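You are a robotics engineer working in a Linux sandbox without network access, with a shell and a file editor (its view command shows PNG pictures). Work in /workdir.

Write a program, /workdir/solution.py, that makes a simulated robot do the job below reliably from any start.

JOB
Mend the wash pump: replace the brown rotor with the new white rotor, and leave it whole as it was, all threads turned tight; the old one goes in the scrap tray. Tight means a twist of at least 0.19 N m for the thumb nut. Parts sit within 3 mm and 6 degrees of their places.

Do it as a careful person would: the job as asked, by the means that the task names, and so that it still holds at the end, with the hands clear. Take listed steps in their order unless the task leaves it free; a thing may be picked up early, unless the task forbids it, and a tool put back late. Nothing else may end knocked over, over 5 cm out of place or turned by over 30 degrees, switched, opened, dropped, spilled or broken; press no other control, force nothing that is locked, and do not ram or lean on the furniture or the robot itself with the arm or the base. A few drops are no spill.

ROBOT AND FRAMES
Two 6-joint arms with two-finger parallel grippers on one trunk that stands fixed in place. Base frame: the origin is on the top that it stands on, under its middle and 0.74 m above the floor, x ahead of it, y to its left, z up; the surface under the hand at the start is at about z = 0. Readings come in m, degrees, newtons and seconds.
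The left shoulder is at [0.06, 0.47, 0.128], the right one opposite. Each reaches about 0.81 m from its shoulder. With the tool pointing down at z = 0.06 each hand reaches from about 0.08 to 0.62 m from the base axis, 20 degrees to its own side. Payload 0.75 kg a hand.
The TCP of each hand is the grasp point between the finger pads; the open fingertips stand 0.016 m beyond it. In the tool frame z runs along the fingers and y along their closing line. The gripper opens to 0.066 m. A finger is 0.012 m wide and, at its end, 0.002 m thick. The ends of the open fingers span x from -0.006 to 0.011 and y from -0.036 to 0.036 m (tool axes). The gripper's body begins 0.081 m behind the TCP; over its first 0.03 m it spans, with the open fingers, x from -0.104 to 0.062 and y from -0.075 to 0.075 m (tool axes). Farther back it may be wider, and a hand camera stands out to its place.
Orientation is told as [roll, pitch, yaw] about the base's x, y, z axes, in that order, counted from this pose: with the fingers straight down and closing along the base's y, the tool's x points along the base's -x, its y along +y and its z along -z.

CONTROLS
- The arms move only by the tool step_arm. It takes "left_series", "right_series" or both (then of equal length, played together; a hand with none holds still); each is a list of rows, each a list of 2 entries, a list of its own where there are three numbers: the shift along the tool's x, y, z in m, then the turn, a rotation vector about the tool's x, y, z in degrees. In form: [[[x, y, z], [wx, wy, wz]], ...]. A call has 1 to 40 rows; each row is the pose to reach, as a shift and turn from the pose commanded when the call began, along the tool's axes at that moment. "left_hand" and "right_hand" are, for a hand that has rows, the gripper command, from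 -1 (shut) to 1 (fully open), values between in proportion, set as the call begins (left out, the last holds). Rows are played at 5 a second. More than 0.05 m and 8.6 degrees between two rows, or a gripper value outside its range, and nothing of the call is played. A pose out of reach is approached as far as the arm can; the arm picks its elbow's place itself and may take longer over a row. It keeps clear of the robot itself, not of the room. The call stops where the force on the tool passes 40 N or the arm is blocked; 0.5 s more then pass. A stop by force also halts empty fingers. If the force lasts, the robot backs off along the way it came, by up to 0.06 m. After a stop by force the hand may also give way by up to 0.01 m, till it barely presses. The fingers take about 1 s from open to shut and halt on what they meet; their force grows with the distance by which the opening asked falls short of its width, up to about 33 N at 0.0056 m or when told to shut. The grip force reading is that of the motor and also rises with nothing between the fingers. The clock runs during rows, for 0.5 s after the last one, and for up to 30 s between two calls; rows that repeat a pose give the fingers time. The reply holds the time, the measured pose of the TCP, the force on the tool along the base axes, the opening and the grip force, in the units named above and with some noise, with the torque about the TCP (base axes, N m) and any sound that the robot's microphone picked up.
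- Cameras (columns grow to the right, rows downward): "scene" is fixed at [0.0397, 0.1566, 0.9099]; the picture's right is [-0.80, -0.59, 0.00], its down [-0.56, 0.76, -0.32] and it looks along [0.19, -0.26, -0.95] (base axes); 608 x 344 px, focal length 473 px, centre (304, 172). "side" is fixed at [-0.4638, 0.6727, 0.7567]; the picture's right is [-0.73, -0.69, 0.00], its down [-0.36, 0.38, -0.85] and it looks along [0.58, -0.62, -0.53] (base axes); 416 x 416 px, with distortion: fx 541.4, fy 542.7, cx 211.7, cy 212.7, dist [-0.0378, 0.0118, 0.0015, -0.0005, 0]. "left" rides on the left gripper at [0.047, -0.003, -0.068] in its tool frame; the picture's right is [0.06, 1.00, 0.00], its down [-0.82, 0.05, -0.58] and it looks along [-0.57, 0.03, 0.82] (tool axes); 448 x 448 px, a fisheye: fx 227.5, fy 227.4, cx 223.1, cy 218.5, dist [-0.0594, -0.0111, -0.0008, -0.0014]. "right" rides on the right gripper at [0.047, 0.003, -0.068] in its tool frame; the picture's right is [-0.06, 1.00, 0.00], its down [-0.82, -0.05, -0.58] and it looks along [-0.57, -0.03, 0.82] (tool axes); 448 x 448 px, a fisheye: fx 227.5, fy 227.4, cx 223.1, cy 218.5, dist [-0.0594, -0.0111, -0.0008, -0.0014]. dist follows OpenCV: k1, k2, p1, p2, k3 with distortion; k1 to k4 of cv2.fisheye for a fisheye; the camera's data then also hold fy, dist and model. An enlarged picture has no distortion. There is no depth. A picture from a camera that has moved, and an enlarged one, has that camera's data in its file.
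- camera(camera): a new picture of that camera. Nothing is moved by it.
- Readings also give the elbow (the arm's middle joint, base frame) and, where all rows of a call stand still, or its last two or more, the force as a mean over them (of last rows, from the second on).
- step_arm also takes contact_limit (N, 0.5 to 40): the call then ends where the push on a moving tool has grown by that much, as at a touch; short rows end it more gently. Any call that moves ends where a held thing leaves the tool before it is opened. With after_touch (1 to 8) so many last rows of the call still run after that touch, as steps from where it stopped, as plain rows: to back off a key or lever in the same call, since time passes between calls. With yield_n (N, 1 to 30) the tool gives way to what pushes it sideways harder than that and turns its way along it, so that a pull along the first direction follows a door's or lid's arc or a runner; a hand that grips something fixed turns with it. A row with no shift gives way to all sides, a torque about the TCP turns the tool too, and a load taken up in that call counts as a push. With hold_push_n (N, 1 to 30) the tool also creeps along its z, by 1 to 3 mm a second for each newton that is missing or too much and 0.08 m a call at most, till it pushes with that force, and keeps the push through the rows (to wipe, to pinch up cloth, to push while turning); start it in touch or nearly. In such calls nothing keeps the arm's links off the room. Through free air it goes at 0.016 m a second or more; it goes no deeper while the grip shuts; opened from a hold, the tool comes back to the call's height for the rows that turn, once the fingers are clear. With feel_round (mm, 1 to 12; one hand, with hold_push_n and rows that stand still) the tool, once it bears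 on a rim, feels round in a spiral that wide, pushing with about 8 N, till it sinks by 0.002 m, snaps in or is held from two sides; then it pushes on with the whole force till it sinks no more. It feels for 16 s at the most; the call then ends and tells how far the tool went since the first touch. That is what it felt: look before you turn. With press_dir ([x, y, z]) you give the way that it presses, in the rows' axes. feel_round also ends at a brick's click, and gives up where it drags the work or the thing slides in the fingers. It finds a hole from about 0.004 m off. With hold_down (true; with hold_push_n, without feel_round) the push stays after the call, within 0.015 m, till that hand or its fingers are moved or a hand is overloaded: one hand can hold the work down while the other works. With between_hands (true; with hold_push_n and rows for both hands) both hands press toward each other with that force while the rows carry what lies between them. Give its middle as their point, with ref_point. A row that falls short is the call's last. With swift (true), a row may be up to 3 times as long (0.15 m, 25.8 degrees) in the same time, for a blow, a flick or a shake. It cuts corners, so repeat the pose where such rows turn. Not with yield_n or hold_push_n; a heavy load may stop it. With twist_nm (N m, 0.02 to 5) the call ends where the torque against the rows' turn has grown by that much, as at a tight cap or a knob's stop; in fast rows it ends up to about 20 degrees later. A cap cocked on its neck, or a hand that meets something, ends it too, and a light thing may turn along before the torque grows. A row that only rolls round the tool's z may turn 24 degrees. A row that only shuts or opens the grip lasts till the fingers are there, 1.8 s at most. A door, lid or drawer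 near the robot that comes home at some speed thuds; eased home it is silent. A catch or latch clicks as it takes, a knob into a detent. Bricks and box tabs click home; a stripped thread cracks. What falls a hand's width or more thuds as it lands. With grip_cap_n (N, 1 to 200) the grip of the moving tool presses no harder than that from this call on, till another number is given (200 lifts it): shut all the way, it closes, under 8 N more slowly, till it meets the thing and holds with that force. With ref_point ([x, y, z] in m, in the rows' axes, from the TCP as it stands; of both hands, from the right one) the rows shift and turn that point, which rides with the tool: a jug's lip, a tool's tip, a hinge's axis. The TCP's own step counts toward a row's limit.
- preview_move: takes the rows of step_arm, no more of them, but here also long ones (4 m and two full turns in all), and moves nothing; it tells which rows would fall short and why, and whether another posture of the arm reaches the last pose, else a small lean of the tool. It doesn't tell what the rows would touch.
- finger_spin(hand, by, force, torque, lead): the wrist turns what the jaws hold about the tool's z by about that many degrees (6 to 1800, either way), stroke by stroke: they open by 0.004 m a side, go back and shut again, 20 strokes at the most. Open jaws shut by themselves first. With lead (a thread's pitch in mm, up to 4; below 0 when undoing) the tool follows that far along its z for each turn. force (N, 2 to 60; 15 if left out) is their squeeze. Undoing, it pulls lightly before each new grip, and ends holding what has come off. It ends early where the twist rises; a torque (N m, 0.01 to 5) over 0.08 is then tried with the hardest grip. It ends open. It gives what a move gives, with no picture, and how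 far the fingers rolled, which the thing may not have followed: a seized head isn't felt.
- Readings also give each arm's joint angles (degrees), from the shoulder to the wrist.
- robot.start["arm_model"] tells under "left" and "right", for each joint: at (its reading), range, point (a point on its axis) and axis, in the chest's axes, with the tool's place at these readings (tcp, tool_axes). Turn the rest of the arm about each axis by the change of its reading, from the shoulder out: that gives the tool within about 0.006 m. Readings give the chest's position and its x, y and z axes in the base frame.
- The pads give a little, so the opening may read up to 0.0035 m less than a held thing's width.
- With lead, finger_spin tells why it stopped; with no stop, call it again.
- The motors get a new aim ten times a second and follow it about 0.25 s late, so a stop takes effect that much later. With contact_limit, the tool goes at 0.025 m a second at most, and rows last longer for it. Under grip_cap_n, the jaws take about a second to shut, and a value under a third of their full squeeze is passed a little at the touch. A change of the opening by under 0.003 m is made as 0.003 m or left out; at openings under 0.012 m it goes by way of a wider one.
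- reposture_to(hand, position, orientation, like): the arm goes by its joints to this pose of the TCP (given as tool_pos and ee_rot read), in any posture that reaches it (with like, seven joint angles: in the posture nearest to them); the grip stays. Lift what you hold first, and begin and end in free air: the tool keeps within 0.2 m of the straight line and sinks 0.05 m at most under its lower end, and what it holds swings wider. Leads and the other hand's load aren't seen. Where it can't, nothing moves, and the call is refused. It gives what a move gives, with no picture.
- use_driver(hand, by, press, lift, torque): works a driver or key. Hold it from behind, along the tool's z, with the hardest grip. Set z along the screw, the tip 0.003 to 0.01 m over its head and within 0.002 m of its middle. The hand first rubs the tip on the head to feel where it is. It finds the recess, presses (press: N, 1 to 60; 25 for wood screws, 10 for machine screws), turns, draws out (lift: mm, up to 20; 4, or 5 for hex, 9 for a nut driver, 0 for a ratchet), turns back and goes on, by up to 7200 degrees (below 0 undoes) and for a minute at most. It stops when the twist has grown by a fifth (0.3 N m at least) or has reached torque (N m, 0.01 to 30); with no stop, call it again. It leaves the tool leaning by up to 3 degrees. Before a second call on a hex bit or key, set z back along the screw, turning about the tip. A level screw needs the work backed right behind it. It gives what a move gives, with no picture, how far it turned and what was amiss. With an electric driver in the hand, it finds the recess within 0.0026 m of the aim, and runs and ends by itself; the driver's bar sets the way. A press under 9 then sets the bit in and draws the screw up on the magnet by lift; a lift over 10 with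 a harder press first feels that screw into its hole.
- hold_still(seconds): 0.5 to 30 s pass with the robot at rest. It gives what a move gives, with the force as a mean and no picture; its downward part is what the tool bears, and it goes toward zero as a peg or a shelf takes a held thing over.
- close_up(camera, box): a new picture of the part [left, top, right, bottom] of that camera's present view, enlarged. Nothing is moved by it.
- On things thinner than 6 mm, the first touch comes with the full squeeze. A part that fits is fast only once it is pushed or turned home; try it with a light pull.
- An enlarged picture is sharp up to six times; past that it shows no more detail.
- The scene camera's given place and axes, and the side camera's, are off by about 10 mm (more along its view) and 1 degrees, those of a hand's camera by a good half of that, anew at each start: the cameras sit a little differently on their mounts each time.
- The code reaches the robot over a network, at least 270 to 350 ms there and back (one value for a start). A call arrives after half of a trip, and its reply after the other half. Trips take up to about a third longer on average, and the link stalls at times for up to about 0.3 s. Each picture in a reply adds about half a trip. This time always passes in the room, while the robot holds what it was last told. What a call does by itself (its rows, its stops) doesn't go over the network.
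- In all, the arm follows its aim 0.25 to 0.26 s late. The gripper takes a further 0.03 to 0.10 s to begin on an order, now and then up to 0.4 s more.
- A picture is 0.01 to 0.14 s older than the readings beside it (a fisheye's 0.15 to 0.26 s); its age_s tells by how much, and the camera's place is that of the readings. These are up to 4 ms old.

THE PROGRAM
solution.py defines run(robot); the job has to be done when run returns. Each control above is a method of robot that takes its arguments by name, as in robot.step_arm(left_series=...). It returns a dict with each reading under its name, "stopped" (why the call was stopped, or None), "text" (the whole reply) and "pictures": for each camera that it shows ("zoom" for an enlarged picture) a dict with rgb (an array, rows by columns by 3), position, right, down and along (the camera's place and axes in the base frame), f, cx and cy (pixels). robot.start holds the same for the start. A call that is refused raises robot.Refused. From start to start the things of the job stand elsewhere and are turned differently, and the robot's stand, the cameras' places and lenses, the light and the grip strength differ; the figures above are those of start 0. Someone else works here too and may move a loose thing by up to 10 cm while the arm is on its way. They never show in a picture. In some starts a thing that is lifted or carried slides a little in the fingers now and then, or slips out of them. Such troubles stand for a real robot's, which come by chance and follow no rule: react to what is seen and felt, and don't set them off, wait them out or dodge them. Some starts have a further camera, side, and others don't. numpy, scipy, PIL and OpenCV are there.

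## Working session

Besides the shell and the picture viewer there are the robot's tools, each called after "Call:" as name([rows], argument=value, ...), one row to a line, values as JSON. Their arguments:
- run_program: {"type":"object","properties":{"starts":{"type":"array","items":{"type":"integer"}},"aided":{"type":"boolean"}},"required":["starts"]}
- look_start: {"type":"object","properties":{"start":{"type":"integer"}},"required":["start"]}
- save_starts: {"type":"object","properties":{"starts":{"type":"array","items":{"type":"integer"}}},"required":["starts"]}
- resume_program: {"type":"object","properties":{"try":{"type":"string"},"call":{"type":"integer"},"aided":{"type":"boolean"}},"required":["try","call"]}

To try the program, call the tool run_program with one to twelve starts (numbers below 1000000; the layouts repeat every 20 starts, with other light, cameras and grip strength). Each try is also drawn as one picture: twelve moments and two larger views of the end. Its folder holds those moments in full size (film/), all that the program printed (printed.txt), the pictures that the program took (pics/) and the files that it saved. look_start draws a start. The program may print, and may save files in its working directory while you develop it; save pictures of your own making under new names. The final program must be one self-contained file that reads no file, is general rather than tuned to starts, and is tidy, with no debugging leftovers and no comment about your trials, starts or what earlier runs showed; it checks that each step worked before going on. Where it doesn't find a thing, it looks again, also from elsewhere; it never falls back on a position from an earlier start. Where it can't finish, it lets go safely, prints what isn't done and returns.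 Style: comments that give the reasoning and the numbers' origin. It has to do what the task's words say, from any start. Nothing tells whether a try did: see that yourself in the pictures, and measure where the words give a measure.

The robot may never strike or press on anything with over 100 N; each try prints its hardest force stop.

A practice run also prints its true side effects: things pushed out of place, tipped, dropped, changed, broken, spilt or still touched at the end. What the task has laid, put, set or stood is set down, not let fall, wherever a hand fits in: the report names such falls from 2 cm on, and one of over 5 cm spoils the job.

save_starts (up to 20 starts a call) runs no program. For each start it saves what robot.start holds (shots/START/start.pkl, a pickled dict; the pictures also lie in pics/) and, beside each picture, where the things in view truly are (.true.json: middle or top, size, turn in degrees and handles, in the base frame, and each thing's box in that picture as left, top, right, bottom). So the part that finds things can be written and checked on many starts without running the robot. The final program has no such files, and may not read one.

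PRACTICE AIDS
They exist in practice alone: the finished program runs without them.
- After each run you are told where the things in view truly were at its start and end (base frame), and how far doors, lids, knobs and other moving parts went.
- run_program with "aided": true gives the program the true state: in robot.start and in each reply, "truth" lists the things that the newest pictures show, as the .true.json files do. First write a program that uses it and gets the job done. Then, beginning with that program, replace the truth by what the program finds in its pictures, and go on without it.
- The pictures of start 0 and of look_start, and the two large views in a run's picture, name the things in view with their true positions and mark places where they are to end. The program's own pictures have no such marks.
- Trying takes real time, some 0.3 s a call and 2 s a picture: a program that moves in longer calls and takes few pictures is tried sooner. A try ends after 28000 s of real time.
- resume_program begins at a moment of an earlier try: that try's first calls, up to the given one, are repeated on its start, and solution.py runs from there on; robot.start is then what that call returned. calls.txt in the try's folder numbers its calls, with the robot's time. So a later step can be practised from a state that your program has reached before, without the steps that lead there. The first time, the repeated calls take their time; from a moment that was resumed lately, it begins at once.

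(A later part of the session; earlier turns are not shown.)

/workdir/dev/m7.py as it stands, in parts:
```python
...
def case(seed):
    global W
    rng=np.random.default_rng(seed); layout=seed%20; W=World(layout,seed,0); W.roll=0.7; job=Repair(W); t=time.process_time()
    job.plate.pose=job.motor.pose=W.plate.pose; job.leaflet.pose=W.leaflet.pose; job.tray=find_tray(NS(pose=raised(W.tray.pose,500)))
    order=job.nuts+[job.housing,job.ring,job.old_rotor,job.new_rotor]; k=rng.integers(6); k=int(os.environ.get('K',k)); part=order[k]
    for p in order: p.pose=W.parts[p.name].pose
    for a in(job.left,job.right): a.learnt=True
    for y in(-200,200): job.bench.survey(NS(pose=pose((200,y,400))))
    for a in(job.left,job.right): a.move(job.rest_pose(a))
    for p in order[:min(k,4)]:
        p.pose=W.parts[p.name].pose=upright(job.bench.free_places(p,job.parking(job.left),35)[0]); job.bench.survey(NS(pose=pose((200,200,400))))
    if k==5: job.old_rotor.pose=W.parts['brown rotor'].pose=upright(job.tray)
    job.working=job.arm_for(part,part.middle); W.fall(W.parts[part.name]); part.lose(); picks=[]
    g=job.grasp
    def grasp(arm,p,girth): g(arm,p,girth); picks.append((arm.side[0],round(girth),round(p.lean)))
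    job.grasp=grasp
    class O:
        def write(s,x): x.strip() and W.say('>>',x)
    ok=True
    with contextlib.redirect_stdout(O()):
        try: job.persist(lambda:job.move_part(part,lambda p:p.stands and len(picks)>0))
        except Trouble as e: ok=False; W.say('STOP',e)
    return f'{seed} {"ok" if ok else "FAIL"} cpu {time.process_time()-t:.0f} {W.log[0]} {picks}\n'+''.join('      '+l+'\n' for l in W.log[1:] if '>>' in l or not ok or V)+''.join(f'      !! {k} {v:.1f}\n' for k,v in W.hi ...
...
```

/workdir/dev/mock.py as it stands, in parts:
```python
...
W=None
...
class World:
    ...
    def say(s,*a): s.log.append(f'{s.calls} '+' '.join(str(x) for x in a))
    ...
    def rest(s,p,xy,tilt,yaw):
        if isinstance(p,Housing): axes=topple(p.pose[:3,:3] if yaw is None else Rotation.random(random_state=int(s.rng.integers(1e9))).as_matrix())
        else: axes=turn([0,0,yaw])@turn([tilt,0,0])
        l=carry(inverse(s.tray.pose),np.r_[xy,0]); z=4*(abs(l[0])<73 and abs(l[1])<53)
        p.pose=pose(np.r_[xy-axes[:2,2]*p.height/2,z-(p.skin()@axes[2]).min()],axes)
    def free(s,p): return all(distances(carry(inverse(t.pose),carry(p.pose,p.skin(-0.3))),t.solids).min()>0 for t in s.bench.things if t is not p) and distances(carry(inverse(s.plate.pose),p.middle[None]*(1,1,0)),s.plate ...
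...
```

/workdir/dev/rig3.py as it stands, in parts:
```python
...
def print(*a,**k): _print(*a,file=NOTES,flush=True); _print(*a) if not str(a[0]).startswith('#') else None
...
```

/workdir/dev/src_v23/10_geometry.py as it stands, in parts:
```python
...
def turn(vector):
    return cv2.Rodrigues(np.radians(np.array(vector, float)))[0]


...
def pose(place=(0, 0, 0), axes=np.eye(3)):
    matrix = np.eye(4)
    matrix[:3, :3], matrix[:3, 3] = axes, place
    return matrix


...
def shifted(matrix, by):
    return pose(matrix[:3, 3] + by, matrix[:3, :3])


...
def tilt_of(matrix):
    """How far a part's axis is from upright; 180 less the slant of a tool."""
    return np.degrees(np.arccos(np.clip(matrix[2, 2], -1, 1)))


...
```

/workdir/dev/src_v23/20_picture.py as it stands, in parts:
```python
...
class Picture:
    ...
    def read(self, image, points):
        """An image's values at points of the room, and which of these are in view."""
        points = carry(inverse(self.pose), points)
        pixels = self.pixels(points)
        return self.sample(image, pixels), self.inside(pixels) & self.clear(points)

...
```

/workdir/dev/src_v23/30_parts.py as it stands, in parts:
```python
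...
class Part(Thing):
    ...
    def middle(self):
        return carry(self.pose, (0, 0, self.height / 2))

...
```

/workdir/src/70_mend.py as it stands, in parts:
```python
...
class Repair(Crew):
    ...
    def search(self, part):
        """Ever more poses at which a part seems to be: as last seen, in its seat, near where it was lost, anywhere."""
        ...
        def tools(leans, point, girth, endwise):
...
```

```bash
cd /workdir; cat > dev/m10.py <<'E'
# a fallen part that rolls up against another loose part
exec(open('/workdir/dev/m7.py').read().split("if __name__")[0])
def fall(s,p):
    s.drops+=1; others=[q for q in s.parts.values() if q is not p and q.pose[2,3]<2]
    for k in range(500):
        q=others[s.rng.integers(len(others))]; way=turn([0,0,s.rng.uniform(0,360)])[0]
        s.rest(p,(q.middle-75*way)[:2],s.rng.choice(p.rests[1:]),s.rng.uniform(0,360))
        if s.free(p): break
    for k in range(60):
        old=p.pose; p.pose=shifted(old,2*way)
        if not s.free(p): p.pose=old; break
    s.say('DROP',p.name,p.middle.round(),round(tilt_of(p.pose)),'by',q.name)
World.fall=fall
_nb=Repair.neighbour
def nb(s,part,spared): o=_nb(s,part,spared); W.say('>> neighbour',o.name); return o
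Repair.neighbour=nb
if __name__=='__main__':
    A=sys.argv[1:]; L=range(*map(int,A[0].split(':'))) if ':' in A[0] else [int(x) for x in A]; V=len(L)<3
    for r in Pool(2).imap(case,L): print(r,end='',flush=True)
E
sed -i 's/p.stands and len(picks)>0/p.stands and p.pose[2,3]<5 and len(picks)>0/' dev/m7.py
OMP_NUM_THREADS=1 timeout 560 python dev/m10.py 0:40 2>&1 | cut -c1-200
```

```text
Traceback (most recent call last):
  File "/workdir/dev/m10.py", line 2, in <module>
    exec(open('/workdir/dev/m7.py').read().split("if __name__")[0])
    ~~~~^^^^^^^^^^^^^^^^^^^^^^^^^^^^^^^^^^^^^^^^^^^^^^^^^^^^^^^^^^^
  File "<string>", line 2
    exec(open('/workdir/dev/mock.py').read().split("
                                                   ^
SyntaxError: unterminated string literal (detected at line 2)
```

```bash
cd /workdir; sed -i "2s/.*/exec(open('\/workdir\/dev\/m7.py').read().rsplit('if __name__',1)[0])/" dev/m10.py
OMP_NUM_THREADS=1 timeout 560 python dev/m10.py 0:40 2>&1 | cut -c1-200
```

```text
0 ok cpu 19 2 DROP white rotor [253. 265.  23.] 180 by diffuser ring [('l', 34, 134), ('l', 34, 46)]
1 ok cpu 48 2 DROP housing [156. 237.  28.] 0 by second thumb nut [('l', 29, 0)]
2 ok cpu 17 2 DROP white rotor [135. 337.  15.] 75 by diffuser ring [('l', 19, 74), ('l', 34, 38)]
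3 ok cpu 36 2 DROP brown rotor [93. 86. 15.] 75 by white rotor [('l', 34, 0), ('r', 34, 78), ('r', 34, 50)]
      26 >> neighbour white rotor
      !! hit block park>set_down -5.0
4 ok cpu 80 2 DROP brown rotor [399. 202.  15.] 75 by white rotor [('l', 46, 90), ('r', 34, 82), ('r', 34, 66)]
      !! hit plate park>set_down -6.1
      !! hit motor park>set_down -6.1
      !! hit mast park>set_down -6.1
      !! hit leaflet park>set_down -6.1
      !! hit tray park>set_down -6.1
      !! hit first thumb nut park>set_down -6.1
      !! hit second thumb nut park>set_down -6.1
      !! hit housing park>set_down -6.1
      !! hit diffuser ring park>set_down -6.1
      !! hit white rotor park>set_down -6.1
5 ok cpu 25 2 DROP brown rotor [169. 250.  23.] 180 by diffuser ring [('l', 34, 134), ('r', 34, 46)]
6 ok cpu 41 2 DROP housing [236. 287.  29.] 90 by second thumb nut [('l', 29, 46)]
7 ok cpu 10 2 DROP white rotor [328. 274.  15.] 75 by diffuser ring [('l', 34, 50)]
8 ok cpu 29 2 DROP brown rotor [165. 364.  15.] 75 by diffuser ring [('l', 19, 78), ('r', 34, 62)]
9 ok cpu 8 2 DROP housing [192. 244.  28.] 0 by second thumb nut [('l', 29, 0)]
10 ok cpu 23 2 DROP brown rotor [301. 264.  23.] 180 by diffuser ring [('l', 34, 134), ('r', 34, 54)]
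11 ok cpu 20 2 DROP first thumb nut [393. 129.   7.] 180 by white rotor [('l', 24, 150), ('l', 24, 46)]
12 ok cpu 26 2 DROP diffuser ring [ 54. 175.  23.] 90 by housing [('l', 25, 90), ('l', 46, 94), ('l', 46, 46)]
      !! hit plate park>set_down>release -5.1
      !! hit motor park>set_down>release -5.1
      !! hit mast park>set_down>release -5.1
      !! hit leaflet park>set_down>release -5.1
      !! hit tray park>set_down>release -5.1
      !! hit first thumb nut park>set_down>release -5.1
      !! hit second thumb nut park>set_down>release -5.1
      !! hit housing park>set_down>release -5.1
      !! hit diffuser ring park>set_down>release -5.1
      !! hit brown rotor park>set_down>release -5.1
      !! hit white rotor park>set_down>release -5.1
      !! hit block park>set_down>release -5.1
      !! hit motor take>straddle>travel -5.3
      !! hit motor take>straddle -9.3
13 ok cpu 14 2 DROP white rotor [201. 369.  23.] 180 by housing [('l', 34, 158), ('l', 34, 38)]
14 ok cpu 29 2 DROP first thumb nut [ 92. -58.   7.] 180 by white rotor [('l', 24, 134), ('l', 24, 46)]
      !! hit white rotor take>lift -5.6
15 ok cpu 20 2 DROP white rotor [168. 250.  23.] 180 by diffuser ring [('l', 34, 134), ('l', 34, 38)]
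16 ok cpu 23 2 DROP diffuser ring [342. 213.  13.] 180 by housing [('l', 46, 150), ('l', 46, 50)]
17 ok cpu 19 2 DROP brown rotor [162. 323.  23.] 180 by diffuser ring [('l', 34, 146), ('r', 34, 50)]
18 ok cpu 22 2 DROP white rotor [327. 383.  23.] 180 by housing [('l', 34, 134), ('l', 34, 42)]
19 ok cpu 11 2 DROP diffuser ring [208. 348.  23.] 90 by housing [('l', 46, 82)]
20 ok cpu 10 2 DROP white rotor [284. 233.  15.] 75 by diffuser ring [('l', 34, 62)]
21 ok cpu 17 2 DROP second thumb nut [236. 177.   7.] 180 by first thumb nut [('l', 24, 134), ('l', 24, 46)]
22 ok cpu 30 2 DROP brown rotor [260. 215.  23.] 180 by second thumb nut [('l', 34, 154), ('r', 34, 142), ('r', 34, 46)]
23 ok cpu 23 2 DROP first thumb nut [102.  41.  12.] 90 by white rotor [('l', 24, 78), ('l', 24, 58)]
      !! hit mast take>straddle -6.9
      !! hit second thumb nut take>straddle -6.3
      !! hit white rotor take>straddle -4.9
      !! hit white rotor take>grasp -6.7
      !! hit mast take>lift -7.3
      !! hit second thumb nut take>lift -4.5
      !! hit white rotor take>lift -6.4
24 ok cpu 34 2 DROP housing [252. 243.  29.] 90 by second thumb nut [('l', 29, 58)]
25 ok cpu 9 2 DROP diffuser ring [317. 256.  23.] 90 by housing [('l', 46, 66)]
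26 ok cpu 7 2 DROP white rotor [275. 275.  15.] 75 by diffuser ring [('l', 34, 46)]
27 ok cpu 23 2 DROP first thumb nut [  75. -131.   12.] 90 by white rotor [('r', 24, 54)]
      !! hit white rotor take>lift -5.2
28 ok cpu 21 2 DROP diffuser ring [322. 270.  13.] 180 by housing [('l', 46, 166), ('l', 46, 46)]
29 ok cpu 25 2 DROP white rotor [289. 174.  15.] 75 by diffuser ring [('l', 46, 90), ('l', 34, 38)]
30 ok cpu 35 2 DROP first thumb nut [ 67. -45.   7.] 180 by white rotor [('r', 24, 134), ('l', 24, 78)]
      !! hit white rotor take>straddle>travel -4.5
      !! hit white rotor take>grasp -5.8
      !! hit white rotor take>lift -6.9
31 ok cpu 18 2 DROP diffuser ring [312. 326.  13.] 180 by housing [('l', 46, 138), ('l', 46, 46)]
32 ok cpu 13 2 DROP white rotor [310. 210.  15.] 75 by diffuser ring [('l', 34, 50)]
33 ok cpu 25 2 DROP white rotor [349. 207.  15.] 75 by diffuser ring [('l', 46, 90), ('l', 34, 38)]
34 ok cpu 21 2 DROP first thumb nut [115. -59.   7.] 180 by white rotor [('l', 24, 174), ('l', 24, 46)]
35 ok cpu 27 2 DROP first thumb nut [136.  86.   7.] 180 by white rotor [('l', 24, 134), ('l', 24, 46)]
36 ok cpu 44 2 DROP housing [194. 264.  29.] 90 by second thumb nut [('l', 29, 50)]
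37 ok cpu 34 2 DROP first thumb nut [ 184. -152.    7.] 180 by white rotor [('r', 24, 138), ('l', 24, 86), ('l', 24, 46)]
38 ok cpu 36 2 DROP second thumb nut [184. 329.  12.] 90 by first thumb nut [('l', 14, 90), ('l', 24, 46)]
      !! hit plate park>set_down>release -5.7
      !! hit motor park>set_down>release -5.7
      !! hit mast park>set_down>release -5.7
      !! hit leaflet park>set_down>release -5.7
      !! hit tray park>set_down>release -5.7
      !! hit first thumb nut park>set_down>release -5.7
      !! hit second thumb nut park>set_down>release -5.7
      !! hit housing park>set_down>release -5.7
      !! hit diffuser ring park>set_down>release -5.7
      !! hit brown rotor park>set_down>release -5.7
      !! hit white rotor park>set_down>release -5.7
      !! hit block park>set_down>release -5.7
39 ok cpu 24 2 DROP white rotor [352. 214.  23.] 180 by diffuser ring [('l', 34, 142), ('l', 34, 54)]
```

```bash
cd /workdir; cat > dev/t45.py <<'E'
exec(open('/workdir/dev/tools.py').read())
import re
for d in sorted(glob.glob('/workdir/runs/0[12]*_start*')):
    if not os.path.exists(d+'/notes.txt') or not os.path.exists(d+'/calls.txt'): continue
    T={}
    for l in open(d+'/calls.txt'):
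        m=re.match(r'(\d+) ([\d.]+) s',l)
        if m: T[int(m[1])]=float(m[2])
    last=None; n=0; step=''
    for l in open(d+'/notes.txt'):
        m=re.match(r'#(\d+)',l)
        if m: n=int(m[1])
        if ' lift ' in l: last=(n,l.split(' lift ')[1].strip())
        if re.search(r't=\d+ (lift|park|seat|scrap)',l): step=l.split()[2]
        if 'STEP' in l: big=l.split('STEP')[1].strip()
        if 'has slipped' in l and last: print(d[-12:],last[1].ljust(26),f'{T.get(n,0)-T.get(last[0],0):5.1f}',step,'|',big)
E
python dev/t45.py
```

```text
/021_start63 left second thumb nut        9.9 park | 5 take off the second thumb nut
/021_start65 left housing                 2.7 lift | 11 put in the housing
/021_start65 left first thumb nut         5.6 seat | 12 screw on the first thumb nut
/021_start76 left housing                 4.4 lift | 6 take off the housing
/022_start90 left first thumb nut         4.4 lift | 4 take off the first thumb nut
/022_start94 left housing                10.4 park | 6 take off the housing
/022_start96 left housing                 6.1 seat | 11 put in the housing
023_start208 left first thumb nut        15.5 park | 4 take off the first thumb nut
023_start217 left housing                10.3 park | 6 take off the housing
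023_start219 left first thumb nut         3.6 lift | 4 take off the first thumb nut
```

```bash
cd /workdir; sed -i '/^ *note(/d' src/70_mend.py; awk 'length>120{print FILENAME":"FNR": "$0}' src/*.py; python - <<'E'
import ast,re,collections
src=''.join(open(f).read() for f in sorted(__import__('glob').glob('/workdir/src/*.py')))
t=ast.parse(src)
words=collections.Counter(re.findall(r'[A-Za-z_]\w*',src))
for n in ast.walk(t):
    if isinstance(n,(ast.FunctionDef,ast.ClassDef)) and words[n.name]<2: print('unused',n.name)
    if isinstance(n,ast.Attribute) and isinstance(n.ctx,ast.Store):
        loads=[m for m in ast.walk(t) if isinstance(m,ast.Attribute) and m.attr==n.attr and isinstance(m.ctx,ast.Load)]
        if not loads: print('attr never read',n.attr,n.lineno)
    if isinstance(n,ast.FunctionDef):
        st={m.id for m in ast.walk(n) if isinstance(m,ast.Name) and isinstance(m.ctx,ast.Store)}|{a.arg for a in n.args.args}
        ld={m.id for m in ast.walk(n) if isinstance(m,ast.Name) and isinstance(m.ctx,ast.Load)}
        if st-ld-{'_','self'}: print(n.name,st-ld-{'_','self'})
E
```

```text
src/20_picture.py:48:             flat = points[..., :2] / out * np.where(angle < 1.3, self.bend(angle), 9.0)   # the formula folds back far out
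src/20_picture.py:257:         for spread in ([None, 8] if reach else []) + [max(spread, 1.5 * stray - 0.5) for spread in (6, 4, 3, 2, 1.5, 1, 1)]:
src/30_parts.py:76:         return max(np.hypot(x, y) + radius for x0, y0, x1, y1, radius, _, _ in self.solids for x, y in ((x0, y0), (x1, y1)))
src/30_parts.py:81:         return np.vstack([(x, y, z) + (radius + margin) * round_about for x0, y0, x1, y1, radius, low, high in self.solids
src/30_parts.py:95:     # Only the fixed camera measures it, so these steps stand 15 mm proud of it, except at its foot, where parts may roll.
src/30_parts.py:102:     solids = [(-66, y, 66, y, 9, 0, 8) for y in np.linspace(-66, 66, 12)] + [(-28, y, 28, y, 9, 0, 26) for y in (-36, 36)]
src/30_parts.py:115:                 rows.append(line((36.6 * end, 32 * side, z), (36.6 * end, 44 * side, z), (end, 0, 0), LIGHT, 0.15, spacing=1))
src/30_parts.py:135:                 rows.append(line((-46, 20.7 * side, 38.6), (-26, 20.7 * side, 38.6), (0, -side, 0), RED, 0.1, spacing=1))
src/30_parts.py:212:         return [bridged(start @ pivot, np.r_[0, 0, 0, angle * side]) @ inverse(pivot) for angle in angles for side in sides]
src/30_parts.py:217:         return [turn([0, 0, yaw]) @ turn([tilt, 0, 0]) @ turn([0, 0, spin]) for tilt in range(0, 181, 15) for spin in spins
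src/30_parts.py:230:         rows = [self.unhidden(np.vstack([drum(12.2, 4.3, 13.7, eye, 1, YELLOW, 0.12), drum(7, 0.2, 4, eye, 1, YELLOW, 0.12)]), eye, True)]
src/30_parts.py:280:         """The stem, the rims of the impeller, which is open at the side, and its eye. The brown one shows by its hue."""
src/30_parts.py:281:         stem, rim = ((-1, LIGHT, 0.08), (1, LIGHT, 0.04)) if "white" in self.tints else ((0, BLUE, 0.05), (0, YELLOW, 0.04))
src/40_arm.py:263:             seconds = 10 * max(max(length(step[:3]) / speed, length(step[3:]) / spin) for step in map(gap, tenths[1:], tenths))
src/50_bench.py:36:              ("red", [(x, y, 42) for x in (-48, -42, -36) for y in (-17, -13, 13, 17)], 1),   # beside its white lettering
src/50_bench.py:47:             values, seen = picture.read(tints[name], places[:, None] + (np.array(points) + (42, 0, 0)) @ turn([0, 0, yaw]).T)
src/50_bench.py:53:     good = (scores > 0.85 * scores.max()) & (np.abs(turned)[:, None] < 15) & (np.linalg.norm(places - places[first[1]], axis=1) < 15)
src/50_bench.py:63:         if np.abs(CELL * (np.sort(sides) + 1) - (110, 150)).max() < 20 and cv2.contourArea(contour) > 0.8 * np.prod(sides):
src/50_bench.py:118:                 cv2.fillConvexPoly(shape, cv2.convexHull(np.int32(4 * (picture.pixels(rims[k]) - 1.5))), inks[k], shift=4)
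src/50_bench.py:162:         slope = np.abs(cv2.GaussianBlur(picture.mixes[..., LIGHT], (0, 0), 0.8) - cv2.GaussianBlur(picture.mixes[..., LIGHT], (0, 0), 2.5))
src/60_job.py:38:             if part.pose is None and part.lost_at is not None:   # it may lie on any low thing: keep high where that can be done
src/60_job.py:40:                 room = min(room, max(-2, self.bench.room(arm, lower, width or arm.width, [arm.held, self.mast, self.leaflet], load)))
src/60_job.py:50:             room, ways_out = np.inf, [raised(tool, up) for up in (lift / 2, lift, lift + 70)] + [tool @ pose((0, 0, -back)) for back in (25, 70)]
src/60_job.py:76:             axes = swing(-UP, tool[:3, 2]) @ pointing_down(place, arm.outward(place))[:3, :3] if unwound else tool[:3, :3]
src/60_job.py:78:             return next(filter(arm.reaches, (pose(place + step * inward, axes) for step in range(nearer, 300, 20))), None)
src/60_job.py:87:         """Go up, across and down, no higher than needed. Round the mast, go nearer the shoulder with the wrist unwound."""
src/60_job.py:91:             out, back = (self.way_up(arm, tool, max(start[2, 3], target[2, 3]) + extra, *detour) for tool in (start, target))
src/60_job.py:206:         for place in np.array([(250, 200, 0), (250, -200, 0), (280, 20, 0), (80, 230, 0), (80, -230, 0), (350, 400, 0)]):
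src/60_job.py:239:         for height, aside, spin in ((290, 40, 0), (230, 110, 0), (240, 10, 70), (240, 10, -70), (300, 80, 40), (200, 40, 0)):
src/70_mend.py:68:         """Where a part's colour shows, except on its twin, the mast and the leaflet; what lies just before these comes last."""
src/70_mend.py:91:         """The few best fits that differ. If none is good, the part may lean on something, so more attitudes are tried."""
src/70_mend.py:96:         fits = sorted([fit for fit in fits if fit.share > 0.4 and fit.count >= 20 and fit.colour > 0.15], key=lambda fit: -fit.worth)
src/70_mend.py:135:             if length((part.lost_at - seat[:3, 3])[:2]) < 40 and self.identify(arm, part, carry(seat, part.heart * UP), in_seat):
src/70_mend.py:185:                     room = min(room, self.choose(arm, self.poses_for(arm, goal, hold, part.symmetry), width, [part], lift)[1])
src/70_mend.py:193:         """How to take a fallen part, and its width there. The hand slants toward its top, so that slanting the other way stands it up.
src/70_mend.py:204:                     closes = distances(carry(hold, hand_points(girth + 3)), part.solids).min() > 0   # on nothing else of it
src/70_mend.py:208:         leans = sorted(range(-178, 179, 4), key=lambda lean: (max(abs(lean), 38), abs(abs(lean) - tilt_of(part.pose) / 2)))
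src/70_mend.py:210:         level = np.degrees(np.arctan2(part.pose[2, 1], part.pose[2, 0]))   # at this spin the fingers close along a level line
src/70_mend.py:222:         back = UP if part.stands else tool[:3, 2] / tool[2, 2]   # a fallen part may overhang the place where it is taken
src/70_mend.py:254:         if not (self.sight(arm, part, [2, 2, 4, 3, 3, 2], 40, (0, 6, 12)) or self.sight(arm, part, [4, 4, 6, 12, 12, 6], 70, (0, 8, 16))):
src/70_mend.py:301:                       if 200 < length(place - arm.shoulder) < 640 and place[0] > 60 and self.arm_for(part, place) in able]
src/70_mend.py:400:             self.stroke(arm, nut, 1, 10 if count == 0 or nut.pose[2, 3] < NUT_DOWN + 0.8 else 23)   # slowly while it may be stiff
src/70_mend.py:429:             if self.stroke(arm, nut, -1, 8 if low else 23, twist_nm=0.07 if low else 0.15) and low and self.tighten(arm, nut):
src/70_mend.py:580:                 + [(f"take off the {part.name}", partial(self.take_off, part)) for part in self.nuts + [self.housing, self.ring]]
src/70_mend.py:582:                 + [(f"put in the {part.name}", partial(self.put_in, part)) for part in (self.new_rotor, self.ring, self.housing)]
find_pump {'row'}
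edges {'eye'}
refined {'picture'}
seat {'attempt'}
attr never read rows 374
attr never read targets 374
attr never read stud 1486
```

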